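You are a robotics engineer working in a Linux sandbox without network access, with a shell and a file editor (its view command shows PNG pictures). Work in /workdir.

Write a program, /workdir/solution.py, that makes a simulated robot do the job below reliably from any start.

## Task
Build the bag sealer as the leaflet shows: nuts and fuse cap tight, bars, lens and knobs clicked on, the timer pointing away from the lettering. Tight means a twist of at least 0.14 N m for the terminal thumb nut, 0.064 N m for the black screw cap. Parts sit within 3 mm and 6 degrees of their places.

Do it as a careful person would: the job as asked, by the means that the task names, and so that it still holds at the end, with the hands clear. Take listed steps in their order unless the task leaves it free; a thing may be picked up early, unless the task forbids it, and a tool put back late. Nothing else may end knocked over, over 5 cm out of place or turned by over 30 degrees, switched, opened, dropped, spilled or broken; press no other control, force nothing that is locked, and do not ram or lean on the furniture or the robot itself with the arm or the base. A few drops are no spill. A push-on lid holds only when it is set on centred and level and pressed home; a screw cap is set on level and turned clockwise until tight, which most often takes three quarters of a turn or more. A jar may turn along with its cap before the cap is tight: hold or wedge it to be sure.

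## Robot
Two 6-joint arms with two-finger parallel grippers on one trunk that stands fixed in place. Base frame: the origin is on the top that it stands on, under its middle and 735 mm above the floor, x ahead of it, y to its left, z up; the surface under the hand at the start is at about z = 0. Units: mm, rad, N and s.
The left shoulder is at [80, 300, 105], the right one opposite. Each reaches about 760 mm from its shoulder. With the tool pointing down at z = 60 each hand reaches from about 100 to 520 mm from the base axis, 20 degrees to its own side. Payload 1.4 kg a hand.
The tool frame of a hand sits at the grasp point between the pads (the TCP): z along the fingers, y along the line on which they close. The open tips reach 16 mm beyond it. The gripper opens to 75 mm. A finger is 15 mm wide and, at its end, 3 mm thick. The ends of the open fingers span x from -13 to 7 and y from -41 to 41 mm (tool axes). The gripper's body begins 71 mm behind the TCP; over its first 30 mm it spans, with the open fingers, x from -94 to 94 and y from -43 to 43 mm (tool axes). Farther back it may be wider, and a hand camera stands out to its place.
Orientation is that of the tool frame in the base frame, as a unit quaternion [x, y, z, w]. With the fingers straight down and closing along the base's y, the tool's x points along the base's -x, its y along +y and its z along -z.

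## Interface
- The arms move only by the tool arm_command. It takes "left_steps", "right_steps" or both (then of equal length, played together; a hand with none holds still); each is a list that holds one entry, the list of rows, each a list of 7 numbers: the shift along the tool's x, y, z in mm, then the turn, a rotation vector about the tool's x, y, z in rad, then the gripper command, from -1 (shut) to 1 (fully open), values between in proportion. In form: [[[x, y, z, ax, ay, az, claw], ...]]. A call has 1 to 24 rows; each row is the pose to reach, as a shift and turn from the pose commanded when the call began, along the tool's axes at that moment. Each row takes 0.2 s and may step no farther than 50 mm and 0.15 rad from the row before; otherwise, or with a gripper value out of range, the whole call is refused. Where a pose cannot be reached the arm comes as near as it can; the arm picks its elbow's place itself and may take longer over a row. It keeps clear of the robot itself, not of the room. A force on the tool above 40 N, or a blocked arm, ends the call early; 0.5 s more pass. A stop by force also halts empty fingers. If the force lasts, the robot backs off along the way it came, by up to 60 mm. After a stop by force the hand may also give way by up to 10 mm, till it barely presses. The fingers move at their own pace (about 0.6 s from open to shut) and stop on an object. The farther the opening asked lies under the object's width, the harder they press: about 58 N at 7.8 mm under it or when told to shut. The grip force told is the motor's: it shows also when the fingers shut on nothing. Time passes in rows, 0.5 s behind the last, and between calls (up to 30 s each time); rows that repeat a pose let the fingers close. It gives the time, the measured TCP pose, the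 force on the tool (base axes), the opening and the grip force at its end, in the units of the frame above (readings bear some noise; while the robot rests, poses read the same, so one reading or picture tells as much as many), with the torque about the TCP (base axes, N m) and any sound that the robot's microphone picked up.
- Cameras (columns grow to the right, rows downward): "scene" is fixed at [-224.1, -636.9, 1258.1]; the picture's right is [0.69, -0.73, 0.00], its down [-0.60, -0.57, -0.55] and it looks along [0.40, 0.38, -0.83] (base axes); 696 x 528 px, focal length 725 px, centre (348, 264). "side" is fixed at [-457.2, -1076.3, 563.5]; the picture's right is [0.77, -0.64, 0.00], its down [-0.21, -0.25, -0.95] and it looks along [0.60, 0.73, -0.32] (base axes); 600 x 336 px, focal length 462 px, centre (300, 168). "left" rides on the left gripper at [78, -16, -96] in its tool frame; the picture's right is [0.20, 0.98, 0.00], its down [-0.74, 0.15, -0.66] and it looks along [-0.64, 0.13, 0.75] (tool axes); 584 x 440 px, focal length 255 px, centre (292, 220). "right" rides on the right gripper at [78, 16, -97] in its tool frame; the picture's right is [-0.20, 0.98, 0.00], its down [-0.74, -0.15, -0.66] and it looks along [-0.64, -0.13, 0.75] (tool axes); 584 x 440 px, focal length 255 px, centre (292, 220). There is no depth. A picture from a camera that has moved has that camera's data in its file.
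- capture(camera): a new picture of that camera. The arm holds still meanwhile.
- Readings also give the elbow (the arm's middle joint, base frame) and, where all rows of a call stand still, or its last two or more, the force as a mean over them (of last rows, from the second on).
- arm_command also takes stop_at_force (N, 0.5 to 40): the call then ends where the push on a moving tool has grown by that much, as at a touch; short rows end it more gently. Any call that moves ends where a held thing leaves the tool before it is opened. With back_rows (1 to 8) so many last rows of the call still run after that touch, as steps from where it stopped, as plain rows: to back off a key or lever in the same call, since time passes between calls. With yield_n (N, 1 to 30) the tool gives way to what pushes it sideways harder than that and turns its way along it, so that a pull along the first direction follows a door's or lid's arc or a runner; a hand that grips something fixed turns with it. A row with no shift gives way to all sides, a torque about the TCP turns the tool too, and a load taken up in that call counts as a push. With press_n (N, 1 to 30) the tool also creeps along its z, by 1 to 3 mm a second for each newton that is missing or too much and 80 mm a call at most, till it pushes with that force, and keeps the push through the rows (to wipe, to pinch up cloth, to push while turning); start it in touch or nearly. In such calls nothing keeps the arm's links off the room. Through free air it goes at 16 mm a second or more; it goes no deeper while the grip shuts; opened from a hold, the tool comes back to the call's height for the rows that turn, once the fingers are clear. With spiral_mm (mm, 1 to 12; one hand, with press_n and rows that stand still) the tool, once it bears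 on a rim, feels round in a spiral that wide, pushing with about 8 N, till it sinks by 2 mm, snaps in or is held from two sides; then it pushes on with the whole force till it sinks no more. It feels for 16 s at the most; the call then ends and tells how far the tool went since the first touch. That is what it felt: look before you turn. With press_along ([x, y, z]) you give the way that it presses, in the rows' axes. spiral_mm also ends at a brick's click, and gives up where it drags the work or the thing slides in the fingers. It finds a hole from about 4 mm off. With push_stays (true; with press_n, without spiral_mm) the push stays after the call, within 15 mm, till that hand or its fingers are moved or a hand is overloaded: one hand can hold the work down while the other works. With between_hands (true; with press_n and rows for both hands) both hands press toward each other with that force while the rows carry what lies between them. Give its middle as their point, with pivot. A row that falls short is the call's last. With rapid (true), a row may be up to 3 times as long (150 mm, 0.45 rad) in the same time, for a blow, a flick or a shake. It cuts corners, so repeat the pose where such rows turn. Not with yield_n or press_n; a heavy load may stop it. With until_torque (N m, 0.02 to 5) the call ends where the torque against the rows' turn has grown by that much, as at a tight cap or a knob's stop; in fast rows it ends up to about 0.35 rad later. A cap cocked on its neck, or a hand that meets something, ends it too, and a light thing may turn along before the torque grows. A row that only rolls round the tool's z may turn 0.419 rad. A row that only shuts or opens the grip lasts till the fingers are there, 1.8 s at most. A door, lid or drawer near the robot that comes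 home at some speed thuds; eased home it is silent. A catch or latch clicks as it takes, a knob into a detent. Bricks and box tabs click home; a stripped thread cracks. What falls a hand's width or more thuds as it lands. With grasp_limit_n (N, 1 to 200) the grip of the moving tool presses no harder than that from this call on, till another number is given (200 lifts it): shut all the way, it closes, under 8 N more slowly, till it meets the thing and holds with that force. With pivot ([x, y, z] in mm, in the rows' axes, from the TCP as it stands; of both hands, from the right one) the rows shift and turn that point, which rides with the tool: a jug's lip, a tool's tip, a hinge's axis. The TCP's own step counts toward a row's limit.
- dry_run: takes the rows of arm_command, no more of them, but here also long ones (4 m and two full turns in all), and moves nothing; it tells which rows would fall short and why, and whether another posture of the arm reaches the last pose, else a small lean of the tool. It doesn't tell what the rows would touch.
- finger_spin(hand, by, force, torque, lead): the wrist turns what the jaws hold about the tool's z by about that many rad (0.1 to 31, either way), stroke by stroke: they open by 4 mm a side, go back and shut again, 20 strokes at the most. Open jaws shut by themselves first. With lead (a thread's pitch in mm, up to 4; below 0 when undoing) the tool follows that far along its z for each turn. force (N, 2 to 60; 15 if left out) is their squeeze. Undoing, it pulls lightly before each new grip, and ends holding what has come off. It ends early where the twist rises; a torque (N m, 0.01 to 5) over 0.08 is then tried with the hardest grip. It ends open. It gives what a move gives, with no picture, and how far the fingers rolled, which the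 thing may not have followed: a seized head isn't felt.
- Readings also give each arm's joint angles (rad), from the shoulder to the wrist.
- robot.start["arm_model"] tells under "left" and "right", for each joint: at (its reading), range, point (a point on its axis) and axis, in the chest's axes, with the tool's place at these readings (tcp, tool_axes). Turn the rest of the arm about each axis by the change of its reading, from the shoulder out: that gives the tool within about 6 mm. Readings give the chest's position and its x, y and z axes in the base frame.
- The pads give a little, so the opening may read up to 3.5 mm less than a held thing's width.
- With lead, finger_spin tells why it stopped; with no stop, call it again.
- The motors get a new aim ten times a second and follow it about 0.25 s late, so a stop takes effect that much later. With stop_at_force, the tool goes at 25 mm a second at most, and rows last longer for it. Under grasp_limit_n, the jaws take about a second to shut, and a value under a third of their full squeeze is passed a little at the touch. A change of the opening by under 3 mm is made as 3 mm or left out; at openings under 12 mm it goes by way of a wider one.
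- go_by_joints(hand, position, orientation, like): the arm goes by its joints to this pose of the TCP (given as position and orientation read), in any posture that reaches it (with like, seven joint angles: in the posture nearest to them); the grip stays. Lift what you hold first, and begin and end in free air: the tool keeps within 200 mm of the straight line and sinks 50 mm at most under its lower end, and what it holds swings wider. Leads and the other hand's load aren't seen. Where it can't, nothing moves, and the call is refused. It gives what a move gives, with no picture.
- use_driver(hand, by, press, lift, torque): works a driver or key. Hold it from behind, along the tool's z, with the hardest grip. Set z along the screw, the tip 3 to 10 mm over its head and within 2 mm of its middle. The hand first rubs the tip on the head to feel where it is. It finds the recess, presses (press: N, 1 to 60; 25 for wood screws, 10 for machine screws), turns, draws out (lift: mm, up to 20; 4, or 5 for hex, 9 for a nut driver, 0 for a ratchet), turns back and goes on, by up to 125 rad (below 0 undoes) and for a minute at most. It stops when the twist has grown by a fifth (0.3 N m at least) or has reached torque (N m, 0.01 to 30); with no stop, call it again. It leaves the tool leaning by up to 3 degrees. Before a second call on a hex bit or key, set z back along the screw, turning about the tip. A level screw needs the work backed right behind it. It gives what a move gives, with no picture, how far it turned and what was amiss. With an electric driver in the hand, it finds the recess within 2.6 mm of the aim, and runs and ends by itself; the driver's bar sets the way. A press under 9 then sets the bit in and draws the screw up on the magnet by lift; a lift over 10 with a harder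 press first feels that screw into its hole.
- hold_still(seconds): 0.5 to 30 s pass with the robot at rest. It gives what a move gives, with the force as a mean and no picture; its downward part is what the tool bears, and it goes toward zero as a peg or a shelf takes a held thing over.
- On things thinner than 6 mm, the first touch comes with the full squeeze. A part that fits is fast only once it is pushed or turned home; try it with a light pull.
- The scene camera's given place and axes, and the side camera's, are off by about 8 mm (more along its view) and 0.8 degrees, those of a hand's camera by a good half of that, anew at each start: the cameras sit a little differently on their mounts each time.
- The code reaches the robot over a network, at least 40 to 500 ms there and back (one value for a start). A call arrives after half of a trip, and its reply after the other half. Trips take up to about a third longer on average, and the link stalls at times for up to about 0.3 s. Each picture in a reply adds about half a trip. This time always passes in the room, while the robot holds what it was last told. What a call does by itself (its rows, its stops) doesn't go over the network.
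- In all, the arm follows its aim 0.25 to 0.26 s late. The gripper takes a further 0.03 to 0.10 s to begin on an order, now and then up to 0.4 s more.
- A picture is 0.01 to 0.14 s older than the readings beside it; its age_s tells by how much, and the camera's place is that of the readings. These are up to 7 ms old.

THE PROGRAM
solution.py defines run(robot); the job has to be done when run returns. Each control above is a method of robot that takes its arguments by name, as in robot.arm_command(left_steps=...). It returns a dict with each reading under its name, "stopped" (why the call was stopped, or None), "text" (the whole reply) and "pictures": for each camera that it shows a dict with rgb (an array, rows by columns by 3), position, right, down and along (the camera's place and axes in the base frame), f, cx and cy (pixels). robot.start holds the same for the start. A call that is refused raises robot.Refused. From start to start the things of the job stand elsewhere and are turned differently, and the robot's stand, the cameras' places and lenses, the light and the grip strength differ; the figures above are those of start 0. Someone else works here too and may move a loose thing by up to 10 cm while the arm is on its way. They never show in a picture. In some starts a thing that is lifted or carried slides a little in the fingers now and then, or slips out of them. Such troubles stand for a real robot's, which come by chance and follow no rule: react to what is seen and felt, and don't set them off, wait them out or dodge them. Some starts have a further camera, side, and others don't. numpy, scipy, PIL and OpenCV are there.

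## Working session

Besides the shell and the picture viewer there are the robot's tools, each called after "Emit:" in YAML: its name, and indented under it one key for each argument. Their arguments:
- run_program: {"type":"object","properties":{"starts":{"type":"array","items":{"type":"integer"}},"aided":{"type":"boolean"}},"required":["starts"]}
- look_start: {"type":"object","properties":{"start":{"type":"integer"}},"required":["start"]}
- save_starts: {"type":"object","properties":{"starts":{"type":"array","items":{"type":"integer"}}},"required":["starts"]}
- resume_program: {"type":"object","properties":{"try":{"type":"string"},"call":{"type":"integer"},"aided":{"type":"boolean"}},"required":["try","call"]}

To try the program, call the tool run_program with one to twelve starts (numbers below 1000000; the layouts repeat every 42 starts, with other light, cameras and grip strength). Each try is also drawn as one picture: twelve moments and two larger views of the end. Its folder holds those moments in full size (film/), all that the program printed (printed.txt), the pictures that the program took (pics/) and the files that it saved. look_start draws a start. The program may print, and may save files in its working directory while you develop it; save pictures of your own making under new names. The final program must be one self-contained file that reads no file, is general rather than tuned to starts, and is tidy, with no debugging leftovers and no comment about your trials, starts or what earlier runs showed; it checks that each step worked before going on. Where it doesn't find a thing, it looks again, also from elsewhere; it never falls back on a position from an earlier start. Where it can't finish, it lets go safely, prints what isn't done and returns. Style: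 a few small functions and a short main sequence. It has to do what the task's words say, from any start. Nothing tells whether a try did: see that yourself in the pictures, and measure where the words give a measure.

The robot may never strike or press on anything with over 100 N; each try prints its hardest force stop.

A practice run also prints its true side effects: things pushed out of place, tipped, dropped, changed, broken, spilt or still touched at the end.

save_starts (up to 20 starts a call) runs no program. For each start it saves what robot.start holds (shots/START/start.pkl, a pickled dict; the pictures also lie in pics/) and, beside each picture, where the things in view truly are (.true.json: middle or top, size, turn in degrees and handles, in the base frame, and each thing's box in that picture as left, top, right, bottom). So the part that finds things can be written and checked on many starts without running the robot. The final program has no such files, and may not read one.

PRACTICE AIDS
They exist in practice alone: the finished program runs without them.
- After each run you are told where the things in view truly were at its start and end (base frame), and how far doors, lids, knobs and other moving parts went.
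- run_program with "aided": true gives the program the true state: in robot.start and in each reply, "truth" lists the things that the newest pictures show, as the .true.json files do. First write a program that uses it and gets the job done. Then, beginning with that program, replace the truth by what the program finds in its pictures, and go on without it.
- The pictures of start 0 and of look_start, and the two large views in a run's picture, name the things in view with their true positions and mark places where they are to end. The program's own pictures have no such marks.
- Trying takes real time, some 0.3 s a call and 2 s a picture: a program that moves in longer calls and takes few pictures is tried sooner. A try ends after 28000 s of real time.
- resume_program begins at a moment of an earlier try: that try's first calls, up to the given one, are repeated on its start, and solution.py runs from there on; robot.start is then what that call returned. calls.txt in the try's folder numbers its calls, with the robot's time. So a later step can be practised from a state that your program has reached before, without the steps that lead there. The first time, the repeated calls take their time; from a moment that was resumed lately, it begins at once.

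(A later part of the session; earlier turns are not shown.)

```bash
cd /workdir; cat src/a_geom.py src/b_kin.py src/f_arm.py
```

```text
"""Builds the bag sealer with two soft arms, guided by the hand cameras."""
import contextlib
import functools
import itertools
from dataclasses import dataclass

import cv2
import numpy as np
from scipy.linalg import block_diag
from scipy.spatial import ConvexHull
from scipy.spatial.transform import Rotation

# ---------------------------------------------------------------- poses (4 x 4, mm)

X, Y, Z = np.eye(3)
rad = np.radians
norm = np.linalg.norm
inv = np.linalg.inv


def unit(v):
    return v / np.maximum(norm(v, axis=-1, keepdims=True), 1e-9)


def pose(shift=(0, 0, 0), turn=(0, 0, 0)):
    """A pose from a shift and a rotation vector, or many from many."""
    shift, turn = np.broadcast_arrays(shift, np.asarray(turn, float))
    T = np.zeros(shift.shape[:-1] + (4, 4))
    T[..., :3, :3] = Rotation.from_rotvec(turn.reshape(-1, 3).copy()).as_matrix().reshape(turn.shape + (3,))
    T[..., :3, 3], T[..., 3, 3] = shift, 1
    return T


def at(x=0.0, y=0.0, z=0.0):
    return pose(np.stack(np.broadcast_arrays(x, y, z), -1))


def turn(axis, degrees):
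    return pose(turn=np.multiply.outer(rad(degrees), axis))


def place(T, points):
    """Points moved by a pose, or by each of many poses."""
    shift = T[:3, 3] if T.ndim == 2 else T[..., None, :3, 3]
    return np.asarray(points, float) @ T[..., :3, :3].swapaxes(-1, -2) + shift


def twist(T):
    """Shift and rotation vector of a pose: the reverse of pose()."""
    return np.r_[T[:3, 3], Rotation.from_matrix(T[:3, :3]).as_rotvec()]


def moved(T, step):
    return T @ pose(step[..., :3], step[..., 3:])


def adjoint(T):
    """Takes a twist from the frame T to the frame that T is given in."""
    R = T[..., :3, :3]
    return np.block([[R, np.cross(T[..., :3, 3:], R, axis=-2)], [np.zeros_like(R), R]])


def doubt(mm, degrees, frame=np.eye(4)):
    """Covariance of a pose that may be shifted along and turned about the axes of a frame."""
    root = adjoint(frame) * np.r_[np.ones(3) * mm, np.ones(3) * rad(degrees)]
    return root @ root.T


def angle(u, v):
    return np.degrees(np.arccos(np.clip(unit(u) @ unit(v), -1, 1)))


# ---------------------------------------------------------------- shapes made of convex solids

class Solid:
    """The convex hull of some points, in one of the colours."""

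    def __init__(self, points, colour):
        self.points, self.colour = np.asarray(points, float), colour
        hull = ConvexHull(self.points)
        face, corner = np.nonzero(hull.neighbors > np.arange(len(hull.neighbors))[:, None])
        normals = np.stack([hull.equations[face, :3], hull.equations[hull.neighbors[face, corner], :3]], 1)
        ends = np.stack([hull.simplices[face, (corner + k) % 3] for k in (1, 2)], 1)
        bent = (normals[:, 0] * normals[:, 1]).sum(1) < 0.99999
        self.ends, self.normals = ends[bent], normals[bent]
        self.planes = np.unique(hull.equations.round(5), axis=0)


def box(xs, ys, zs, colour, fillet=0.0, frame=np.eye(4)):
    corners = np.array(list(itertools.product(xs, ys, zs)), float)
    if fillet:
        out = np.sign(corners - corners.mean(0))
        ball = unit(np.array([d for d in itertools.product((0, 1), repeat=3) if any(d)], float))
        corners = (corners[:, None] + fillet * out[:, None] * (ball - 1)).reshape(-1, 3)
    return Solid(place(frame, corners), colour)


def lathe(profile, colour, frame=np.eye(4), sides=20):
    """A solid of revolution about the frame's z, from (radius, z) pairs."""
    a = np.arange(sides) * 2 * np.pi / sides
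    grow = 1 + (np.pi / sides) ** 2 / 3
    rings = [np.c_[grow * r * np.cos(a), grow * r * np.sin(a), np.full(sides, z)] for r, z in profile]
    return Solid(place(frame, np.vstack(rings)), colour)


def rod(radius, z0, z1, colour, frame=np.eye(4)):
    return lathe([(radius, z0), (radius, z1)], colour, frame, 12 if radius < 4 else 20)


class Shape:
    """A rigid thing made of solids, in its own frame."""

    def __init__(self, solids):
        self.solids = solids
        self.points = np.vstack([s.points for s in solids])
        first = np.cumsum([0] + [len(s.points) for s in solids])
        self.ends = np.vstack([s.ends + k for s, k in zip(solids, first)])
        self.normals = np.vstack([s.normals for s in solids])
        self.owner = np.concatenate([np.full(len(s.ends), k) for k, s in enumerate(solids)])
        self.colours = np.array([s.colour for s in solids])
        self.crease = (self.normals[:, 0] * self.normals[:, 1]).sum(1) < 0.6
        self.lo = np.array([s.points.min(0) for s in solids])
        self.hi = np.array([s.points.max(0) for s in solids])

    def cast(self, eye, targets):
        """Where the rays from eye first hit (1 is at the target), and which solid."""
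        rays = targets - eye
        first, hit = np.full(len(rays), np.inf), np.full(len(rays), -1)
        slope = 1 / np.where(np.abs(rays) < 1e-9, 1e-9, rays)
        a, b = (self.lo - eye)[:, None] * slope, (self.hi - eye)[:, None] * slope
        near = np.minimum(a, b).max(2) <= np.maximum(a, b).min(2)
        for k in np.flatnonzero(near.any(1)):
            planes, i = self.solids[k].planes, np.flatnonzero(near[k])
            rate = rays[i] @ planes[:, :3].T
            t = -(planes[:, :3] @ eye + planes[:, 3]) / np.where(np.abs(rate) < 1e-9, 1e-9, rate)
            enter = np.where(rate < -1e-9, t, -np.inf).max(1)
            good = (enter <= np.where(rate >= -1e-9, t, np.inf).min(1)) & (enter > 0) & (enter < first[i])
            first[i[good]], hit[i[good]] = enter[good], k
        return first, hit

    def sample(self, spacing):
        """Points along the edges."""
        a, b = self.points[self.ends.T]
        counts = np.ceil(norm(b - a, axis=1) / spacing).astype(int) + 1
        points = np.vstack([np.linspace(p, q, n) for p, q, n in zip(a, b, counts)])
        return points[np.unique(np.round(points * 2 / spacing), axis=0, return_index=True)[1]]


# ---------------------------------------------------------------- kinematics

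JOINTS = [0, 1, 3, 4, 5, 6]
DOWN = turn(Y, 180)


class Chain:
    """One arm: a swivel, three parallel joints and a wrist of two crossing axes."""

    def __init__(self, model, chest):
        self.zero = np.array(model["at"])[JOINTS]
        self.limits = np.array(model["range"])[JOINTS]
        self.axes = unit(np.array(model["axis"])[JOINTS])
        self.points = np.array(model["point"])[JOINTS] + chest
        self.tool = pose(np.add(model["tcp"], chest), Rotation.from_matrix(np.transpose(model["tool_axes"])).as_rotvec())
        square = np.r_[0, self.zero[1:4], np.pi / 2, 0]
        self.tool, self.axes, self.points = self.links(square)
        self.zero = square
        along = np.linalg.lstsq(np.c_[self.axes[4], -self.axes[5]], self.points[5] - self.points[4], rcond=None)[0]
        self.wrist = self.points[4] + along[0] * self.axes[4]

    def links(self, q):
        """The tool's pose, and each joint's axis and a point on it."""
        T, axes, points = np.broadcast_to(np.eye(4), q.shape[:-1] + (4, 4)), [], []
        for axis, point, change in zip(self.axes, self.points, (q - self.zero).T):
            axes.append(T[..., :3, :3] @ axis)
            points.append(T[..., :3, :3] @ point + T[..., :3, 3])
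            T = T @ pose(point, np.multiply.outer(change, axis)) @ pose(-point)
        return T @ self.tool, np.stack(axes, -2), np.stack(points, -2)

    def jacobian(self, q):
        """Twist of the tool, in its own axes, for each joint."""
        T, axes, points = self.links(q)
        R = T[..., :3, :3]
        return np.concatenate([np.cross(axes, T[..., None, :3, 3] - points) @ R, axes @ R], -1).swapaxes(-1, -2)

    def forward(self, q):
        return self.links(q)[0]

    def solve(self, poses):
        """Joint angles for many poses, and how far each is inside the joints' ranges."""
        M = np.reshape(poses, (-1, 4, 4)) @ inv(self.tool)
        wrist = M[:, :3, :3] @ self.wrist + M[:, :3, 3]
        out = wrist - self.points[0]
        swivel = np.arctan2(out[:, 1], out[:, 0])
        R = (pose(turn=np.outer(-swivel, Z)) @ M)[:, :3, :3]
        basis = Rotation.from_matrix(np.c_[self.axes[4], self.axes[1], np.cross(self.axes[4], self.axes[1])])
        pitch, lean, roll = (basis.inv() * Rotation.from_matrix(R) * basis).as_euler("YXZ").T
        flat = lambda v: v[..., 0] - 1j * v[..., 2]
        shoulder, elbow, hand = flat(self.points[1:4] - self.points[0])
        reach = np.hypot(out[:, 0], out[:, 1]) - 1j * out[:, 2] - shoulder
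        reach -= (flat(self.wrist - self.points[0]) - hand) * np.exp(1j * pitch)
        upper, fore = elbow - shoulder, hand - elbow
        cosine = (abs(reach) ** 2 - abs(upper) ** 2 - abs(fore) ** 2) / (2 * abs(upper * fore))
        bend = np.arccos(np.clip(cosine, -1, 1)) - np.angle(fore / upper)
        lift = np.angle(reach / (upper + fore * np.exp(1j * bend)))
        roll *= np.sign(basis.apply(Z) @ self.axes[5])
        q = self.zero + np.c_[swivel * self.axes[0, 2], lift, bend, pitch - lift - bend, lean, roll]
        room = np.minimum(q - self.limits[:, 0], self.limits[:, 1] - q).min(1)
        return q, np.minimum(room, 3 * (1 - abs(cosine)))


# ---------------------------------------------------------------- one arm

STICTION = np.array([8, 17, 11, 10, 13, 14]) / 1000
STIFFNESS = np.array([80, 80, 80, 10, 10, 10]) * 1000
UP = np.array([0, -1.0, 0, 0, 0, 0])


class Trouble(Exception):
    """A step did not work."""


class Arm:
    """An arm and its camera. Poses are true ones, except for read and aim, which are those of the motors."""

    def __init__(self, robot, side):
        self.robot, self.side, self.flaws = robot, side, FLAW_MEAN
        self.chain = Chain(robot.start["arm_model"][side], np.array(robot.start["chest position"]))
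        self.claw, self.kicks = 1.0, 2.0 * np.array([STICTION, STICTION])
        self.note(robot.start)
        self.aim = self.read
        self.given = self.mount = inv(self.read) @ camera_pose(robot.start["pictures"][side])
        self.gain, self.offset = np.ones(3), np.zeros(6)
        self.load = self.hold = self.grip = None

    def note(self, reply):
        side = self.side
        self.q = np.array(reply[side + "_joint angles"])[JOINTS]
        self.read = pose(reply[side + "_position"], Rotation.from_quat(reply[side + "_orientation"]).as_rotvec())
        self.gap, self.reply = reply[side + "_finger_gap"], reply
        heard(self)

    def flaw(self, q):
        return flaw_slopes(self.chain, q) @ self.flaws + self.offset

    @property
    def lag(self):
        return np.linalg.lstsq(self.chain.jacobian(self.q), twist(inv(self.read) @ self.aim), rcond=None)[0]

    @property
    def geared(self):
        """The reading, less the play of the gears toward the side that each motor pulls to."""
        return moved(self.read, -self.chain.jacobian(self.q) @ (PLAY * np.tanh(self.lag / 0.004)))

    @property
    def tool(self):
        return moved(self.geared, self.flaw(self.q))

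    @property
    def held(self):
        return self.tool @ self.hold

    def solve(self, poses):
        """The joint readings that truly bring the tool to these poses, and the room that the joints have left."""
        q, room = self.chain.solve(poses)
        for _ in range(2):
            q, room = self.chain.solve(poses @ inv(moved(np.eye(4), self.flaw(q))))
        return q, room

    def joints(self, tool):
        return self.solve(tool)[0][0]

    def forward(self, q):
        return moved(self.chain.forward(q), self.flaw(q))

    def send(self, aims, **options):
        """Plays the aims as rows."""
        for first in range(0, len(aims), 24):
            rows = [[*map(float, twist(inv(self.aim) @ aim)), self.claw] for aim in aims[first:first + 24]]
            self.note(self.robot.arm_command(**{self.side + "_steps": [rows]}, **options))
            self.aim = aims[first:first + 24][-1]
            if self.reply["stopped"] or "out of reach" in self.reply["text"]:
                self.aim, why = self.read, self.reply["stopped"] or "out of reach"
                self.anchor()
                raise Trouble(f"the {self.side} arm was stopped: {why}")

    def play(self, path, **options):
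        """Aims at these joint angles in turn, with rows put in between where a step is too long for one."""
        rows = [self.chain.solve(self.aim)[0][0]]
        for goal in path:
            step = twist(inv(self.chain.forward(rows[-1])) @ self.chain.forward(goal))
            rows += list(np.linspace(rows[-1], goal, int(max(norm(step[:3]) / 40, norm(step[3:]) / 0.145)) + 2)[1:])
        self.send(self.chain.forward(np.array(rows[1:])), **options)

    def follow(self, path, pace=30.0):
        """Goes through the joint angles of a path, easing in and out, at pace mm a row at most."""
        for goal in path:
            start = self.chain.solve(self.aim)[0][0]
            between = self.chain.forward(np.linspace(start, goal, 21))
            steps = np.array([twist(inv(a) @ b) for a, b in zip(between, between[1:])])
            rows = int(25 * max(norm(steps[:, :3], axis=1).max() / pace, norm(steps[:, 3:], axis=1).max() / 0.14)) + 1
            share = np.arange(1, rows + 1) / rows
            share -= 0.22 * np.sin(2 * np.pi * share) / (2 * np.pi)
            self.play(start + np.outer(share, goal - start))

    def trace(self, path):
        """Runs through joint angles that lie close together, leading each joint past its friction."""
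        self.play(np.vstack([path + STICTION * np.tanh(np.gradient(path, axis=0) / 0.003), path[-1]]))

    def open(self, gap):
        self.claw = min(1.0, 2 * gap / 75 - 1)
        self.send([self.aim])

    def shut(self, force):
        self.claw = -1.0
        self.send([self.aim], grasp_limit_n=force)

    def raised(self, tool, height):
        """The joint angles that lift a pose: straight up where the arm can, else by the shoulder."""
        q, room = self.solve(np.array([at(0, 0, height) @ tool, tool]))
        return q[0] if room[0] > 0.06 else self.swung(tool, height)

    def swung(self, tool, height):
        return self.joints(tool) + UP * height / norm(tool[:2, 3] - self.chain.points[0, :2])

    def creep(self, goal, pace=5.0):
        """Goes a short way to these joint angles, leading each joint past its friction."""
        change = goal - self.chain.solve(self.geared)[0][0]
        change *= abs(change) > 0.002
        rows = int(max(norm(self.chain.jacobian(self.q)[:3] @ change) / pace, abs(change).max() / 0.05)) + 1
        start, lead = self.chain.solve(self.read)[0][0], np.sign(change) * STICTION
        ramp = start + lead + np.outer(np.r_[1:rows + 1, rows] / rows, change)
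        self.play(np.vstack([ramp, start + change]))

    def strain(self, force, torque=(0, 0, 0)):
        """How far beyond their places the motors must aim for the fingertips to exert a force and a torque."""
        force, torque = np.array([force, torque]) @ self.tool[:3, :3]
        return self.chain.jacobian(self.q).T @ np.r_[force, torque + np.cross(8 * Z, force)] / STIFFNESS

    def bear(self, strains):
        self.play(self.chain.solve(self.read)[0] + strains)

    def anchor(self):
        """Makes sure that the motors aim where they are thought to, which a stop or a press leaves in doubt."""
        with contextlib.suppress(self.robot.Refused):
            self.note(self.robot.go_by_joints(hand=self.side, position=self.aim[:3, 3].tolist(),
                                              orientation=Rotation.from_matrix(self.aim[:3, :3]).as_quat().tolist()))

    def settle(self, goal, points, tolerance):
        """Brings points that ride with the tool to where they are at the goal: roughly, then across z with the wrist."""
        for _ in range(10):
            tool, J = self.tool, self.chain.jacobian(self.q)
            miss, error = place(goal, points) - place(tool, points), twist(inv(tool) @ goal)
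            across = norm(miss[:, :2], axis=1).max()
            if across > 3.5 or abs(miss[:, 2]).max() > 2.2 or norm(error[3:]) > 0.035:
                change = np.linalg.lstsq(J, error, rcond=None)[0]
                self.nudge(change * (abs(change) > 0.003))
            elif across > tolerance:
                moves = (J[:3, 3:].T[:, None] + np.cross(J[3:, 3:].T[:, None], points)) @ tool[:2, :3].T
                change = np.linalg.lstsq(np.vstack([moves.reshape(3, -1).T, np.diag([10, 10, 20])]),
                                         np.r_[miss[:, :2].ravel(), 0, 0, 0], rcond=None)[0]
                self.nudge(np.r_[0, 0, 0, change * (abs(change) > 0.0008)])
            else:
                return True
        return False

    def nudge(self, change):
        """Turns the joints a little: by leading them past their friction, or for the least steps by a short kick."""
        J, before, way, lag = self.chain.jacobian(self.q), self.geared, np.sign(change), self.lag
        side, small = (change > 0).astype(int), (abs(change) < 0.006) & (change != 0)
        rest = np.where((change == 0) & (abs(lag) < 0.5 * STICTION), lag, change)
        lead = rest + ~small * way * STICTION
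        kick = np.where(small, way * self.kicks[side, range(6)] + 2.5 * change, lead)
        self.bear(np.array([kick, lead, lead, rest, rest]))
        short = way * (change - np.linalg.lstsq(J, twist(inv(before) @ self.geared), rcond=None)[0])
        self.kicks[side, range(6)] += small * np.clip(1.2 * short, -0.004, 0.004)

    def look(self):
        picture = self.robot.capture(camera=self.side)["pictures"][self.side]
        view = View(picture, self.gain, self.tool @ self.mount, [(fingers(self.gap, 0.7), inv(self.mount))])
        view.arm, view.read, view.slopes = self, self.geared, flaw_slopes(self.chain, self.q)
        return view


def camera_pose(picture):
    axes = np.transpose([picture[name] for name in ("right", "down", "along")])
    return pose(picture["position"], Rotation.from_matrix(axes).as_rotvec())
```

```bash
cd /workdir; cat src/g_plan.py src/h_cell.py
```

```text
# ---------------------------------------------------------------- the parts, how each may be held, and where it goes

class Thing:
    def __init__(self, name, shape, T=None, outline=None):
        self.name, self.shape, self.T, self.outline = name, shape, T, outline or shape


@dataclass
class Grip:
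    """A point of a part between the pads, the hand's pose on the part, and the part's width there."""
    contact: np.ndarray
    tool: np.ndarray
    width: float
    cost: float
    final: bool


RESTS = {"insulator": (0, 90), "strip": (0,), "bar": (0, 98), "spring": (0, 90), "fuse": (0, 90), "lever": (0,), "pin": (90,), "knob": (0, 120, 180)}
TILTS = np.arange(-180, 180, 7.5)


class Part(Thing):
    """
    seat: its place on the body. depth: how far above that it first meets the body. stop: how far above it the
    sliding ends. turns: its symmetry about z. holds: (x, z, width, roll) of the places to grip it by; those with
    a roll serve only to turn it over. twist: the torque that makes it tight.
    """

    def __init__(self, name, seat, depth, stop, turns, holds, squeeze, clicks=False, twist=0.0):
        super().__init__(name, SHAPES[name])
        self.seat, self.depth, self.stop, self.squeeze, self.clicks, self.twist = seat, depth, stop, squeeze, clicks, twist
        self.points = self.shape.sample(5)
        self.middle = (self.shape.points.min(0) + self.shape.points.max(0)) / 2
        self.round = np.ptp(self.shape.points[:, 0]) < 90
        self.symmetries = turn(Z, np.arange(turns) * 360 / turns)
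        self.rests = RESTS.get(name, (0, 90, 180))
        self.perches = {"lever": (13, 0), "strip": (9, 0)}.get(name, (0,))
        self.steady = self.done = False
        self.grips = []
        spins = [0] if turns > 1 else range(0, 360, 15 if self.round else 180)
        for (k, (x, z, width, *roll)), spin, inset in itertools.product(enumerate(holds), spins, (7, 11, 13)):
            tools = at(x, 0, z) @ turn(Z, spin + sum(roll)) @ turn(Y, TILTS + 180) @ at(1, 0, -inset)
            cost = 0.25 * (k > 0) + 0.3 * (inset > 7) + 1.2 * (inset > 11)
            self.grips += [Grip(np.array([x, 0, z]), tool, width, cost, not roll) for tool in tools]


def parts():
    """The parts in the leaflet's order."""
    along = lambda z, width, *xs: [(x, z, width) for x in xs]
    return [Part("insulator", SEAL, 6.4, 0, 2, along(10.5, 14, 0, -22, 22), 30),
            Part("strip", SEAL @ at(0, 0, 15.7), 16.5, 6.3, 2, along(0.8, 6, 0, -25, 25, -64, 64), 15),
            *(Part("nut", SEAL @ at(82 * k, 0, 19.3), 12.9, 6, 24, [(0, 10, 20.7)], 30, twist=0.14) for k in SIDES),
            Part("cover", SEAL, 16.8, 0, 2, along(13.5, 19, 0, -20, 20), 15),
            *(Part("bar", SEAL @ at(0, 18.8 * k, 1.4), 9.8, 5, 2, [(0, 25, 9.4), (0, 23, 25.4, 90)], 58, True) for k in (1, -1)),
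            Part("spring", SPRING_PEG, 17.7, 0, 24, [(0, 31, 17)], 15),
            Part("fuse", HOLDER @ at(0, 0, 2), 17.2, 0, 24, [(0, 27, 6)], 15),
            Part("timer", DIAL @ at(0, 0, 1.8), 10.8, 6, 1, [(0, 11, 28)], 58, True),
            Part("lens", LAMP, 8.8, 4.5, 24, [(0, 7.5, 15.5)], 40, True),
            Part("cap", HOLDER @ at(0, 0, 5.2), 14, 8, 24, [(0, 20, 23)], 30, twist=0.064),
            Part("lever", HINGE @ turn(Y, -9.5), 25, 0, 1, along(3.5, 25.4, 60, 40, 85), 58),
            Part("pin", HINGE @ at(0, -19.6) @ ACROSS, 46, 8, 24, [(0, 11, 17.4)], 58, True),
            Part("knob", HINGE @ turn(Y, -9.5) @ at(262, 0, 10.5), 12, 7, 24, [(0, 26, 39)], 58, True)]


# ---------------------------------------------------------------- free room

BULK = Shape([*(box((-94, 94), (y, y + 21.5), (-101, -71), BLACK) for y in (-43, 0, 21.5)), box((-94, 100), (-55, 55), (-130, -101), BLACK),
              lathe([(30, -225), (62, -190), (62, -145)], BLACK, at(-44), 8)]).sample(14)


@functools.cache
def finger_points(gap):
    return fingers(gap).sample(3.5)


class Ground:
    """The heights of the things on the table, in cells of 1 mm."""
    corner, size = np.array([-150, -750]), np.array([950, 1550])

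    def __init__(self, things):
        self.grown = {0: np.zeros(self.size, np.float32)}
        for thing in things:
            for solid in thing.shape.solids:
                ends = place(thing.T, solid.points)[:, :2] - self.corner
                (x0, y0), (x1, y1) = np.clip([ends.min(0) - 1, ends.max(0) + 2], 0, self.size).astype(int)
                a, b, c, d = np.float32(solid.planes @ inv(thing.T) @ at(*self.corner)).T[..., None, None]
                x, y = np.ogrid[x0:x1, y0:y1]
                level = -(a * np.float32(x) + b * np.float32(y) + d) / np.where(abs(c) < 1e-4, 1e-4, c)
                upper = c.ravel() > -1e-4
                top, cells = level[upper].min(0), self.grown[0][x0:x1, y0:y1]
                np.maximum(cells, np.where(top >= level[~upper].max(0), top, 0), out=cells)

    def heights(self, points, margin):
        """The height of all that lies within the margin of each point."""
        if margin not in self.grown:
            self.grown[margin] = cv2.dilate(self.grown[0], np.ones((2 * margin + 1,) * 2, np.uint8))
        cells = np.clip(points[..., :2] - self.corner + 0.5, 0, self.size - 1).astype(int)
        return self.grown[margin][cells[..., 0], cells[..., 1]]

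    def gap(self, points, margin):
        return (points[..., 2] - self.heights(points, margin)).min(-1)

    def clearance(self, tools, gap, margin, load=np.zeros((0, 3))):
        """By how much the hand and its load keep the margin at each of the poses."""
        points, bulk = np.vstack([finger_points(round(gap)), load]), max(margin, 7)
        return np.minimum(self.gap(place(tools, points), margin) - margin, self.gap(place(tools, BULK), bulk) - bulk)

    def opening(self, tool, width):
        """The widest useful opening of the fingers round something this wide."""
        return next((width + extra for extra in (16, 12, 9) if self.clearance(tool, width + extra, 2) > -1), width + 6)


# ---------------------------------------------------------------- choosing grips and ways

def effort(arm, tools, ground, width):
    """How awkward each pose is for a hand that opens round something this wide; endless where it cannot be taken."""
    lean = np.degrees(np.arccos(np.clip(-tools[..., 2, 2], -1, 1)))
    cost = (lean / 30) ** 2 + (tools[..., 2, 1] / 0.25) ** 2
    good = (lean < 62) & (abs(tools[..., 2, 1]) < 0.6)
    if good.any():
        room = arm.chain.solve(tools[good] @ inv(moved(np.eye(4), arm.flaw(arm.chain.zero))))[1]
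        cost[good] += (0.25 / np.maximum(room, 0.01)) ** 2
        good[good] = room > 0.09
    if good.any():
        tight = np.minimum(ground.clearance(tools[good], width, 1), ground.clearance(tools[good], width + 6, 1))
        cost[good] += 1.5 * (ground.clearance(tools[good], width + 12, 3) < -1) + 0.7 * (tight < 1.5)
        good[good] = tight > 0
    return np.where(good, cost, np.inf)


def options(arms, part, ground, *places):
    """For each arm and grip: which of the part's symmetric poses suits best at all of these places, and its cost."""
    tools = part.symmetries @ np.array([grip.tool for grip in part.grips])[:, None]
    widths, cost = np.array([grip.width for grip in part.grips]), np.zeros((2, *tools.shape[:2]))
    for (k, arm), T, width in itertools.product(enumerate(arms), places, set(widths)):
        cost[k, widths == width] += effort(arm, T @ tools[widths == width], ground, width) / len(places)
    return places[0] @ part.symmetries[cost.argmin(2)], cost.min(2) + [grip.cost for grip in part.grips]


def resting_places(cell, part, ground):
    """Poses in which a part may be laid down for a new grip, on free and level spots all over the table."""
    tilts = [tilt for tilt in part.rests if tilt in (0, 90) and (part.name, tilt) != ("fuse", 0)]
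    yaws = lambda tilt: range(0, 360, 30) if tilt or len(part.symmetries) == 1 else range(0, 180, 180 if part.round else 30)
    ways = [turn(Z, yaw) @ turn(X, tilt) @ pose(-part.middle) for tilt in tilts for yaw in yaws(tilt)]
    shifts = np.array(sorted(itertools.product(range(-48, 49, 12), range(-72, 73, 24), [0]), key=norm))
    for way, x, y in itertools.product(ways, (190, 290, 390), (-330, -160, 0, 160, 330)):
        spots, points = shifts + [x, y, 0], place(way, part.points)
        under, level = spots[:, None] + points * [1.3, 1.3, 0], cell.level(spots)
        free = (cell.level(under) == level[:, None]).all(1) & (ground.heights(under, 10).max(1) < level + 2)
        free &= (level < DECK) | (way[2, 2] > 0.9)
        for k in np.flatnonzero(free)[:1]:
            yield at(*spots[k, :2], level[k] - points[:, 2].min()) @ way


def plan(cell, part):
    """The first move on the cheapest way to the seat: arm, grip, the part's pose as taken and as put, and whether that is the seat."""
    ground, seat = cell.ground(part), cell.body.T @ part.seat
    starts, taking = options(cell.arms, part, ground, part.T)
    ends, seating = options(cell.arms, part, ground, *(seat @ at(0, 0, h) for h in (0 if part.clicks else part.stop, part.depth + 3)))
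    onward = seating = seating + np.where([grip.final for grip in part.grips], 0, np.inf)
    spots = [options(cell.arms, part, ground, T) for T in resting_places(cell, part, ground)] if (taking + seating).min() > 7 else []
    if spots:
        poses, costs = map(np.array, zip(*spots))
        slants = np.arange(-3, 4)
        putting = np.array([np.roll(costs.reshape(len(spots), 2, -1, len(TILTS)), -k, 3).reshape(costs.shape) + abs(k) ** 3 / 8 for k in slants])
        for _ in range(3):
            via = putting + 4 + (costs + onward).min((1, 2))[:, None, None]
            onward = np.minimum(seating, via.min((0, 1)))
    k, g = np.unravel_index((taking + onward).argmin(), taking.shape)
    log('plan',part.name,cell.arms[k].side,'take %.1f on %.1f direct %.1f'%(taking[k,g],onward[k,g],(taking+seating).min()),'spots',len(spots),'contact',part.grips[g].contact,'tilt',TILTS[g%len(TILTS)],'inset %.0f'%(inv(part.grips[g].tool)@np.r_[part.grips[g].contact,1])[2])
    if not np.isfinite(taking + onward)[k, g]:
        raise Trouble(f"no hand can get the {part.name} to its place")
    if seating[k, g] <= onward[k, g]:
        return cell.arms[k], part.grips[g], starts[k, g], ends[k, g], True
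    slant, spot = np.unravel_index(via[:, :, k, g].argmin(), via.shape[:2])
    other = g - g % len(TILTS) + (g + slants[slant]) % len(TILTS)
    return cell.arms[k], part.grips[g], starts[k, g], poses[spot, k, other] @ part.grips[other].tool @ inv(part.grips[g].tool), False


def best_stroke(cell, part):
    """The arm, and the longest clockwise run of its hand's poses round a part that is to be screwed down."""
    ground, runs = cell.ground(part), []
    for arm, grip in itertools.product(cell.arms, part.grips[:2 * len(TILTS)]):
        tools = cell.body.T @ part.seat @ turn(Z, -np.arange(0, 720, 7.5)) @ grip.tool
        cost = np.tile(effort(arm, tools[:48], ground, grip.width + 6), 2)
        for good, run in itertools.groupby(range(96), key=lambda k: cost[k] < 6):
            run = list(run)[:24]
            if good:
                runs.append((len(run) - 3 * (cost[run].mean() + 5 * grip.cost), arm, grip, tools[run]))
    if not runs or len(max(runs, key=lambda run: run[0])[3]) < 4:
        raise Trouble(f"no hand can turn the {part.name}")
    return max(runs, key=lambda run: run[0])[1:]


# ---------------------------------------------------------------- the work cell

SURVEY = [(0, 340, 175, 9, 0), (0, 430, 150, 13, 0), (25, 430, 150, 13, 0), (40, 340, 175, 9, 0), (15, 340, 175, 9, 0),
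          (35, 230, 175, 5, 0), (30, 180, 165, 3, 100), (-10, 230, 175, 5, 0), (-30, 180, 165, 3, -100), (-55, 230, 175, 5, 0),
          (-70, 330, 175, 9, 0), (-45, 340, 175, 9, 0), (-30, 430, 150, 13, 0), (-15, 340, 175, 9, 0)]
PARKED = (25, 300, 175, 9, 0)


def posture(arm, outward, radius, height, pitch, roll):
    """Joint angles for a hand that is swung outward from straight ahead, mirrored for the right arm."""
    k = 1 if arm.side == "left" else -1
    T = at(*arm.chain.points[0, :2]) @ turn(Z, outward * k) @ at(radius, 0, height) @ turn(Y, -pitch) @ turn(Z, roll * k) @ DOWN
    return arm.chain.solve(T)[0][0]


class Cell:
    """The two arms and all that is known to be on the table."""

    def __init__(self, robot):
        self.arms = [Arm(robot, side) for side in ("left", "right")]
        self.body, self.rest, self.parts = Thing("body", body_shape()), Thing("rest", REST), parts()
        self.trays = [Thing("tray", tray_shape(colour), outline=tray_outline(colour)) for colour in (BLUE, GREY)]
        posts = [rod(55, 0, 900, BLACK, at(30, -20)), *(rod(45, 0, 300, BLACK, at(*arm.chain.points[0, :2])) for arm in self.arms)]
        self.obstacles = [Thing("posts", Shape(posts), np.eye(4))]
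        self.views = []

    def things(self, *but):
        return [thing for thing in (self.body, *self.trays, self.rest, *self.parts) if thing.T is not None and thing not in but]

    def scenery(self, *but):
        return [(thing.shape, thing.T) for thing in self.things(*but)]

    def ground(self, *but):
        return Ground(self.things(*but) + self.obstacles)

    def level(self, points):
        """The height of the table, the tray or the body's deck under each point."""
        within = lambda thing, *half: (abs(place(inv(thing.T), points)[..., :2]) < half).all(-1)
        return np.maximum(DECK * within(self.body, 175, 55), 6 * (within(self.trays[0], 103, 118) | within(self.trays[1], 103, 118)))

    def survey(self):
        """Looks over the table with each hand, and finds each camera's colour cast and place on its hand."""
        for arm in self.arms:
            arm.anchor()
            arm.open(75)
            arm.follow([posture(arm, *PARKED)])
        for arm in self.arms:
            views = []
            for stop in SURVEY:
                arm.follow([posture(arm, *stop)], 45)
                views.append(arm.look())
            arm.follow([posture(arm, *PARKED)], 45)
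            arm.gain = TABLE / np.median([tone for view in views for tone in table_tone(view.rgb)], 0)
            for view in views:
                view.rgb *= arm.gain
                view.T, view.near = arm.given, []
            arm.mount = inv(fit(fingers(75), np.eye(4), doubt((2.5, 2.9, 6), 0.4, arm.given), views[::4]).T) @ arm.given
            for view in views:
                view.near = [(fingers(75, 0.7), inv(arm.mount))]
            self.views += views
        self.place_views()

    def place_views(self):
        for view in self.views:
            view.tool = moved(view.read, view.slopes @ view.arm.flaws)
            view.T = view.tool @ view.arm.mount

    def calibrate(self, marks, blurs):
        """Finds the flaws of both arms together with the places of some large things."""
        cov = block_diag(*[np.diag(FLAW_SIZE ** 2)] * 2, *[doubt((15, 15, 0.01), (0.001, 0.001, 4))] * len(marks))
        slots = np.split(np.eye(len(cov)), np.cumsum([len(FLAW_SIZE)] * 2 + [6] * len(marks))[:-1])
        for blur in blurs:
            sights = []
            for view, (mark, slot) in itertools.product(self.views, zip(marks, slots[2:])):
                if view.pixels(place(mark.T, mark.outline.points))[1].mean() > 0.2:
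                    frame = inv(mark.T) @ view.tool
                    H = slot - adjoint(frame) @ view.slopes @ slots[self.arms.index(view.arm)]
                    sights.append(Sight(view, mark.outline, mark.T, [(m.outline, m.T) for m in marks if m is not mark], H, doubt(0.5, 0.2, frame)))
            found = align(sights, cov, 400, blur, sum((FLAW_MEAN - arm.flaws) @ slot for arm, slot in zip(self.arms, slots)))
            for arm, slot in zip(self.arms, slots):
                arm.flaws = arm.flaws + slot @ found.step
            for mark, slot in zip(marks, slots[2:]):
                mark.T = moved(mark.T, slot @ found.step)
            self.place_views()
        log('calibrated', found.support)

    def travel(self, arm, goal):
        """Goes to these joint angles, with the shoulder raised on the way as far as the things on the table ask."""
        ground, start = self.ground(), arm.chain.solve(arm.aim)[0][0]
        load = place(arm.hold, arm.load.points) if arm.load else np.zeros((0, 3))
        arm.offset = np.zeros(6)
        for lifts in sorted(itertools.product((0, 0.1, 0.2, 0.35, 0.5, 0.7), repeat=2), key=sum):
            path = np.array([start, goal]) + np.outer(lifts, UP)
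            if ground.clearance(arm.forward(np.linspace(*path, 40)), arm.gap, 16, load).min() > 0:
                return arm.follow([q for q, lift in zip(path, lifts) if lift] + [goal])
        raise Trouble(f"the {arm.side} arm has no free way")

    def approach(self, arm, tool, least):
        """Goes to where the hand is safely above a pose, the other hand out of the way. Gives that height."""
        other = self.arms[arm is self.arms[0]]
        if abs(other.q - posture(other, *PARKED)).max() > 0.1:
            self.travel(other, posture(other, *PARKED))
        ground, load = self.ground(), place(arm.hold, arm.load.points) if arm.load else np.zeros((0, 3))
        height = next((h for h in range(least, 140, 10) if ground.clearance(arm.forward(arm.raised(tool, h)), arm.gap, 10, load) > 4), 140)
        self.travel(arm, arm.raised(tool, height))
        return height

    def locate(self, arm):
        """Takes a picture and corrects the hand's pose by how the body shows in it."""
        view, body, tool = arm.look(), self.body, arm.tool
        others = self.scenery(body) + ([(arm.load.shape, arm.held)] if arm.load else [])
        fits = (fit(body.shape, body.T, doubt(size, size / 3, inv(body.T) @ tool), [view], others, count=1500) for size in (1.5, 5))
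        found = next((found for found in fits if found.support > 0.35), None)
        if not found:
            snap(view,[(body.shape,body.T)],'lost')
            raise Trouble("the body is not where it was")
        change = twist(inv(tool) @ body.T @ inv(found.T) @ tool)
        log('    locate %.2f'%(found.support), change*DEG)
        arm.offset = arm.offset + change
        view.T = arm.tool @ arm.mount
        return view

    def measure(self, arm, view):
        """Finds how the part sits in the fingers, also if it has slid in them."""
        part, tool = arm.load, arm.tool
        if abs(arm.gap - arm.grip.width + 1) > 3:
            raise Trouble(f"the {part.name} is not well in the fingers")
        frame = inv(arm.taken) @ pose(place(arm.taken, arm.grip.contact))
        found, slid = (fit(part.shape, tool @ arm.taken, doubt((mm, 0.2, mm), (1, degrees, 0.7), frame), [view], self.scenery())
                       for mm, degrees in ((1, 2), (4, 10)))
        log('    measure %.2f %.2f'%(found.support,slid.support), adjoint(inv(frame))@found.step*DEG, adjoint(inv(frame))@slid.step*DEG if slid.support>found.support+.03 else '')
        if slid.support > found.support + 0.08:
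            found, arm.taken = slid, inv(tool) @ slid.T
        arm.hold = inv(tool) @ found.T
        snap(view,[(part.shape,found.T),(self.body.shape,self.body.T)],'m_'+part.name)
```

```bash
cd /workdir; cat src/j_move.py src/e6.py src/x_log.py src/x_truth.py src/e_cal.py
```

```text
# ---------------------------------------------------------------- taking a part

def clamped(part, grip, hold):
    """How a part that lies between the open fingers will sit once they have shut on it."""
    axis = hold[:3, 2] if part.round else hold[:3, :3] @ grip.tool[:3, 1]
    wanted = unit(axis * [1, 0, 1]) if part.round else Y
    contact = place(hold, grip.contact)
    return pose(contact * [1, 0, 1], np.cross(axis, wanted)) @ pose(-contact) @ hold


def handles(part, hold, points):
    """Points of the part, in the tool's frame, that have to be in place: one for a round part, else two."""
    return place(hold, np.add(points, [[0, 0, 0]] if part.round else [[-60, 0, 0], [60, 0, 0]]))


def pick(cell, arm, part, grip):
    """Comes down on a part step by step, looking at it after each, grips it and lifts it."""
    ground, known, views = cell.ground(part), part.T, []
    arm.open(ground.opening(known @ grip.tool, grip.width))
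    top = cell.approach(arm, known @ grip.tool, 40)
    lean, spin = 0.5 if part.steady else 4, 0.01 if len(part.symmetries) > 2 else 2
    cov = doubt((3, 3, 2), (lean, lean, spin), inv(known) @ pose(place(known, part.middle)))
    for height in [*range(top, 30, -25), 14, 0]:
        goal = arm.raised(part.T @ grip.tool, height)
        arm.creep(goal)
        if height < 30:
            arm.settle(arm.forward(goal), handles(part, inv(grip.tool), grip.contact), 1.2)
        views.append(arm.look())
        found = fit(part.shape, known, cov, views, cell.scenery(part), (0.3, 0.1), 300)
        part.T = moved(known, found.steps[-1])
        log('    see h%d'%height,np.array(found.supports), twist(inv(known)@part.T)*DEG, 'miss', twist(inv(arm.tool)@part.T@grip.tool)*DEG)
        snap(views[-1],[(part.shape,part.T)],'p_'+part.name)
        if found.support < 0.3:
            raise Trouble(f"the {part.name} is not where it was")
    arm.hold = arm.taken = clamped(part, grip, inv(arm.tool) @ part.T)
    arm.shut(part.squeeze)
    log('  gap', arm.gap, 'width', grip.width, arm.reply[arm.side+'_grasp_force'])
    if abs(arm.gap - grip.width + 1) > 2.5:
        arm.open(grip.width + 10)
        raise Trouble(f"the fingers did not shut on the {part.name} alone")
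    arm.load, arm.grip, part.T = part, grip, None
    arm.creep(arm.raised(arm.tool, 25))
    cell.measure(arm, arm.look())


def release(cell, arm):
    part, tool = arm.load, arm.tool
    part.T, arm.load = arm.held, None
    arm.open(min(cell.ground(part).opening(tool, arm.grip.width), arm.grip.width + 12))
    arm.creep(arm.raised(tool, 25))


def set_down(cell, arm, T):
    """Lays the part down in about this pose, which may be a little aslant, and lets it go."""
    part, tool = arm.load, T @ arm.grip.tool
    top = cell.approach(arm, tool, 25)
    cell.measure(arm, arm.look())
    points = place(tool @ arm.hold, part.points)
    for height in (*range(top, 10, -20), -2):
        arm.creep(arm.raised(at(0, 0, cell.level(points.mean(0)) - points[:, 2].min()) @ tool, height), 3)
    release(cell, arm)
    part.T, part.steady = laid_flat(cell, part, part.T), True


# ---------------------------------------------------------------- putting a part in its place

def above(arm, seat):
    """How far the held part still is from its seat, along the way in."""
    return place(inv(seat) @ arm.held, arm.load.middle)[2] - arm.load.middle[2]


def before(arm, entry, distance):
    """The joint angles that hold the part this far before its entry; from above, those that differ in the shoulder alone."""
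    if entry[2, 2] > 0.9:
        return (arm.swung if distance < 10 else arm.raised)(entry @ inv(arm.hold), distance)
    return arm.raised(entry @ at(0, 0, min(distance, 8)) @ inv(arm.hold), max(distance - 8, 0))


def line_up(cell, arm, entry, tolerance):
    """Brings the part to 5 mm before its entry, till the picture shows it there."""
    for _ in range(4):
        cell.measure(arm, cell.locate(arm))
        goal, points = arm.forward(before(arm, entry, 5)), handles(arm.load, arm.hold, arm.load.shape.points[:, 2].min() * Z)
        miss = place(goal, points) - place(arm.tool, points)
        log('  miss', miss.ravel(), 'tilt %.1f'%angle(goal[:3,2],arm.tool[:3,2]), 't', arm.reply['t'])
        if norm(miss[:, :2], axis=1).max() < tolerance and abs(miss[:, 2]).max() < 2.5:
            return
        arm.settle(goal, points, 0.7 * tolerance)


def lower(arm, height):
    """Lowers the hand by the shoulder alone, so that friction keeps the other joints where they are."""
    aim, q = arm.chain.solve(np.array([arm.aim, arm.read]))[0]
    rows = int(height / 2) + 1
    path = np.tile(aim, (rows, 1))
    path[:, 1] = q[1] + STICTION[1] + np.arange(1, rows + 1) / rows * height / norm(arm.read[:2, 3] - arm.chain.points[0, :2])
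    arm.play(path)


def stir(arm, seat, force):
    """Leans on the part lightly and pushes it round in a circle, so that it finds its way."""
    across, along, way = seat[:3, :3].T * [[force], [force], [-4]]
    rock = seat[:3, 2] * 100 * force * (not arm.load.round)
    arm.bear([arm.strain(way + np.cos(a) * across + np.sin(a) * along, np.sin(1.5 * a) * rock) for a in np.arange(20) * np.pi / 5]
             + [arm.strain(way)] * 2)


def slide_in(arm, seat):
    """Feeds the part toward its seat, stirring it where it catches. True if it gets to its stop."""
    part, forces = arm.load, [1.5, 2.2, 3.0]
    while (left := above(arm, seat) - part.stop) > 1.2:
        step = min(left + 0.5, 6)
        arm.creep(arm.joints(pose(-step * seat[:3, 2]) @ arm.tool), 2.5)
        state(arm,seat,'  slid')
        if left - (above(arm, seat) - part.stop) < 0.35 * step:
            if not forces:
                return False
            stir(arm, seat, forces.pop(0))
            state(arm,seat,'  stirred')
    return True


def insert(cell, arm, seat):
    """Brings the held part over its seat and slides it in."""
    part, upright = arm.load, seat[2, 2] > 0.9
    entry = seat @ at(0, 0, part.depth)
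    top = cell.approach(arm, entry @ at(0, 0, 0 if upright else 8) @ inv(arm.hold), 25)
    cell.measure(arm, cell.locate(arm))
    for distance in range(top, 15, -20):
        arm.creep(before(arm, entry, distance))
    for _ in range(3):
        arm.creep(before(arm, entry, 6))
        line_up(cell, arm, entry, 0.45 if part.name in ("insulator", "lever") else 0.8)
        state(arm,seat,'  lined')
        if upright:
            lower(arm, above(arm, entry) + 4)
            state(arm,seat,'  lowered')
        if slide_in(arm, seat):
            return
        truth_log(cell,arm,part)
    raise Trouble(f"the {part.name} does not go in")


def relax(arm):
    for _ in range(2):
        arm.bear(np.zeros((2, 6)))


def push_home(arm, seat):
    """Pushes the part harder and harder till it clicks."""
    for force in (6, 10, 14, 18, 22, 26, 30, 33):
        strain = arm.strain(-force * seat[:3, 2])
        arm.bear([(arm.lag + strain) / 2, strain, strain, strain])
        state(arm,seat,'  push %d'%force)
        if "click" in arm.reply["text"]:
            break
    relax(arm)
    state(arm,seat,'  relaxed')


# ---------------------------------------------------------------- screwing

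def tighten(cell, part):
    """Turns a nut or cap clockwise, stroke by stroke with a grip that slips when it is tight."""
    arm, grip, tools = best_stroke(cell, part)
    log('stroke',arm.side,len(tools)*7.5,'lean %.0f'%angle(tools[0,:3,2],-Z))
    arm.open(grip.width + 14)
    top = cell.approach(arm, tools[0], 25)
    cell.locate(arm)
    for height in (*range(top, 10, -20), 0):
        arm.creep(arm.raised(tools[0], height))
    for k in range(30):
        cell.locate(arm); truth_log(cell,arm,part)
        arm.settle(tools[0], place(inv(grip.tool), grip.contact[None]), 1.5)
        arm.shut(10 if part.twist>.1 else 6)
        path = arm.solve(tools)[0]
        arm.trace(path + arm.strain(-2 * Z))
        r=arm.reply; log('  stroke',k,'gap',arm.gap,r[arm.side+'_grasp_force'],'torque',r[arm.side+'_wrist_torque'],'F',r[arm.side+'_wrist_force'],'lag',arm.lag*1000,'t',r['t'])
        arm.open(grip.width + 14)
        arm.trace(path[::-1])
        if screw_done(part,k): break
    arm.creep(arm.raised(arm.tool, 25))
HIST=[]
def screw_done(part,k):
    if k==0: HIST.clear()
    HIST.append(None if LAST[0] is None else LAST[0][2])
    return len(HIST)>3 and None not in HIST[-3:] and abs(HIST[-1]-HIST[-3])<10
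def run(robot):
    watch(robot); cell=Cell(robot); cell.survey(); from_truth(cell); log('t',cell.arms[0].reply['t'],'cpu',time.process_time())
    for part in cell.parts:
        try:
            log('==',part.name,'t',max(a.reply['t'] for a in cell.arms),'cpu %.0f'%time.process_time()); final=False
            while not final:
                arm,grip,part.T,goal,final=plan(cell,part)
                pick(cell,arm,part,grip)
                if not final: set_down(cell,arm,goal); truth_log(cell,arm,part)
            insert(cell,arm,goal); truth_log(cell,arm,part)
            if part.name=='knob':
                H=cell.body.T@HINGE; tool=arm.tool
                arm.trace(arm.solve(H@turn(Y,np.linspace(0,9.5,10))@inv(H)@tool)[0]); goal=H@turn(Y,9.5)@inv(H)@goal; state(arm,goal,'  swung'); truth_log(cell,arm,part)
            if part.clicks: push_home(arm,goal); truth_log(cell,arm,part)
            release(cell,arm); part.T=cell.body.T@part.seat
            if part.twist: tighten(cell,part)
            v=arm.look(); snap(v,[(part.shape,part.T)],'r_'+part.name); truth_log(cell,arm,part)
        except Trouble as e:
            log('TROUBLE',e)
            for arm in cell.arms:
                if arm.load: release(cell,arm)
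                arm.creep(arm.raised(arm.tool,40))
    for arm in cell.arms: cell.travel(arm,posture(arm,*PARKED))
    log('end cpu',time.process_time())
import pickle,time,re,traceback
LOG=open('log.txt','w')
np.set_printoptions(suppress=True,linewidth=200,precision=1)
def log(*a): print(*a,file=LOG,flush=True)
DEG=np.r_[1,1,1,57.3,57.3,57.3]
SNAPS=[0]
def snap(view,items,name):
    SNAPS[0]+=1
    pickle.dump(dict(rgb=cv2.imencode('.jpg',np.clip(view.rgb,0,255).astype(np.uint8)[...,::-1],[1,95])[1],T=view.T,items=[([k for k,s in SHAPES.items() if s is sh] or ['body'])[0:1]+[T] for sh,T in items],gap=view.arm.gap,mount=view.arm.mount),open('s%03d_%s.pkl'%(SNAPS[0],name),'wb'))
def sound(arm):
    return ' | '.join(l for l in arm.reply['text'].split('\n') if l and not re.match(r'(t:|stops so far|left_|right_|chest|(left|right) joints allow)',l))
def heard(arm):
    if sound(arm) and arm.reply['t']>0: log('      >>',sound(arm)[:200],[k for k in arm.reply if not re.match(r'(t$|left|right|chest|stopped|text|pictures|truth)',k)])
def state(arm,seat,tag):
    D=inv(seat)@arm.held
    log(tag,D[:3,3],'tilt %.1f'%angle(D[:3,2],Z),'' if len(arm.load.symmetries)>2 else 'yaw %.1f'%np.degrees(np.arctan2(D[1,0],D[0,0])),'F',np.array(arm.reply[arm.side+'_wrist_force'])@seat[:3,:3],'gap',arm.gap)
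def truth_log(cell,arm,part): pass
NAMES={'insulator':'white insulator bar','strip':'heating strip','nut':'terminal thumb nut','cover':'brown non-stick cover','bar':'clamp bar','spring':'return spring','fuse':'fuse','timer':'white timer knob','lens':'orange lamp lens','cap':'black screw cap','lever':'sealer arm','pin':'red hinge pin','knob':'black push knob'}
def guess(part,t,sign=1):
    C=at(*t['centre'])@turn(Z,t['yaw'])
    R=turn(X,90+sign*t['tilt']) if part.name=='pin' else turn(X,sign*t['tilt'])
    return C@R@pose(-part.middle)
TRUTH={}
def watch(robot):
    cap=robot.capture
    def take(T):
        for t in T: TRUTH[(t['name'],round(t['centre'][0]/8),round(t['centre'][1]/8))]=t
    take(robot.start['truth'])
    def capture(**k):
        r=cap(**k); take(r.get('truth',[])); robot.truth=r.get('truth',[]); return r
    robot.capture=capture
def from_truth(cell):
    get=lambda n:[t for t in TRUTH.values() if t['name']==n]; flat=lambda t:at(*t['centre'][:2])@turn(Z,t['yaw'])
    find_furniture(cell); seen={}; SH=cell.body.T@inv(flat(get('sealer body')[0])); SH=at(*(cell.body.T-flat(get('sealer body')[0]))[:3,3])
    for p in cell.parts:
        k=seen[p.name]=seen.get(p.name,-1)+1; t=get(NAMES[p.name])[k]; best=None
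        G=[guess(p,t)]
        if t['tilt']>2 or p.name=='pin':
            C=at(*t['centre']); G=[C@turn(Z,y)@turn(X,t['tilt']+90*(p.name=='pin'))@pose(-p.middle) for y in (np.arange(0,360,30) if p.round else t['yaw']+np.array([0,180]))]
        for T in G:
            T=SH@T
            V=sorted([v for v in cell.views if v.pixels(T[:3,3])[1] and v.cast(cell.scenery(),place(T,p.middle[None]))[0][0]>-1],key=lambda v:norm(v.T[:3,3]-T[:3,3]))[:5]
            F=fit(p.shape,T,doubt(3,12 if len(G)>2 else 1,pose(p.middle)),V,cell.scenery(),slack=(.5,.15),count=200)
            if best is None or F.support>best.support: best=F
        p.T=best.T; p.steady=t['tilt']<2; p.T=laid_flat(cell,p,p.T) if p.steady and p.name!='fuse' else p.T
        if p.name=='lever': cell.rest.T=p.T
        if p.name=='cap': settle_down(cell,p,facing(cell.views,p.T@pose(p.middle),cell.scenery(p),6))
        log(p.name,'%.2f'%best.support,place(p.T,p.middle),t['centre'],'tilt %.0f'%angle(p.T[:3,2],Z),t['tilt'])
def true_of(robot,part,B):
    L=[t for t in robot.truth if t['name']==NAMES[part.name]]; b=[t for t in robot.truth if t['name']=='sealer body']
    if b: B=at(*b[0]['centre'][:2])@turn(Z,b[0]['yaw'])
    want=place(B@part.seat,part.middle)
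    if not L: return None
    t=min(L,key=lambda t:norm(t['centre']-want)); return (t['centre']-want)@B[:3,:3],t['tilt'],(t['yaw']-np.degrees(np.arctan2(B[1,0],B[0,0]))+180)%360-180
def truth_log(cell,arm,part):
    arm.robot.capture(camera=arm.side); LAST[0]=r=true_of(arm.robot,part,cell.body.T); log('  TRUE',part.name,r)
LAST=[None]


# ---------------------------------------------------------------- calibration of the arms on the things that stand still

FLAW_MEAN = np.r_[np.zeros(6), 0.006, 0.005, 0.014, 0, 0, -1, 0, -0.013, 0, np.zeros(6)]
FLAW_SIZE = np.r_[0.02, 0.01, 0.01, 0.035, 0.03, 0.04, [0.008] * 3, 5, 2.5, 1.2, 0.006, 0.006, 0.004, [0.7] * 3, [0.004] * 3]
PLAY = np.array([3.4, 1.2, 1.0, 1.2, 1.5, 2.3]) / 1000


def flaw_slopes(chain, q):
    """How joint offsets, sag and a displaced base or hand put the tool off its reading."""
    T, axes, points = chain.links(q)
    J = chain.jacobian(q)
    lever = (np.cross(Z, T[..., None, :3, 3] - points) * axes).sum(-1)[..., None, :] / 300
    return np.concatenate([J, (J * lever)[..., 1:4], adjoint(inv(T) @ at(*chain.points[0, :2])), 0 * J + np.eye(6)], -1)
```

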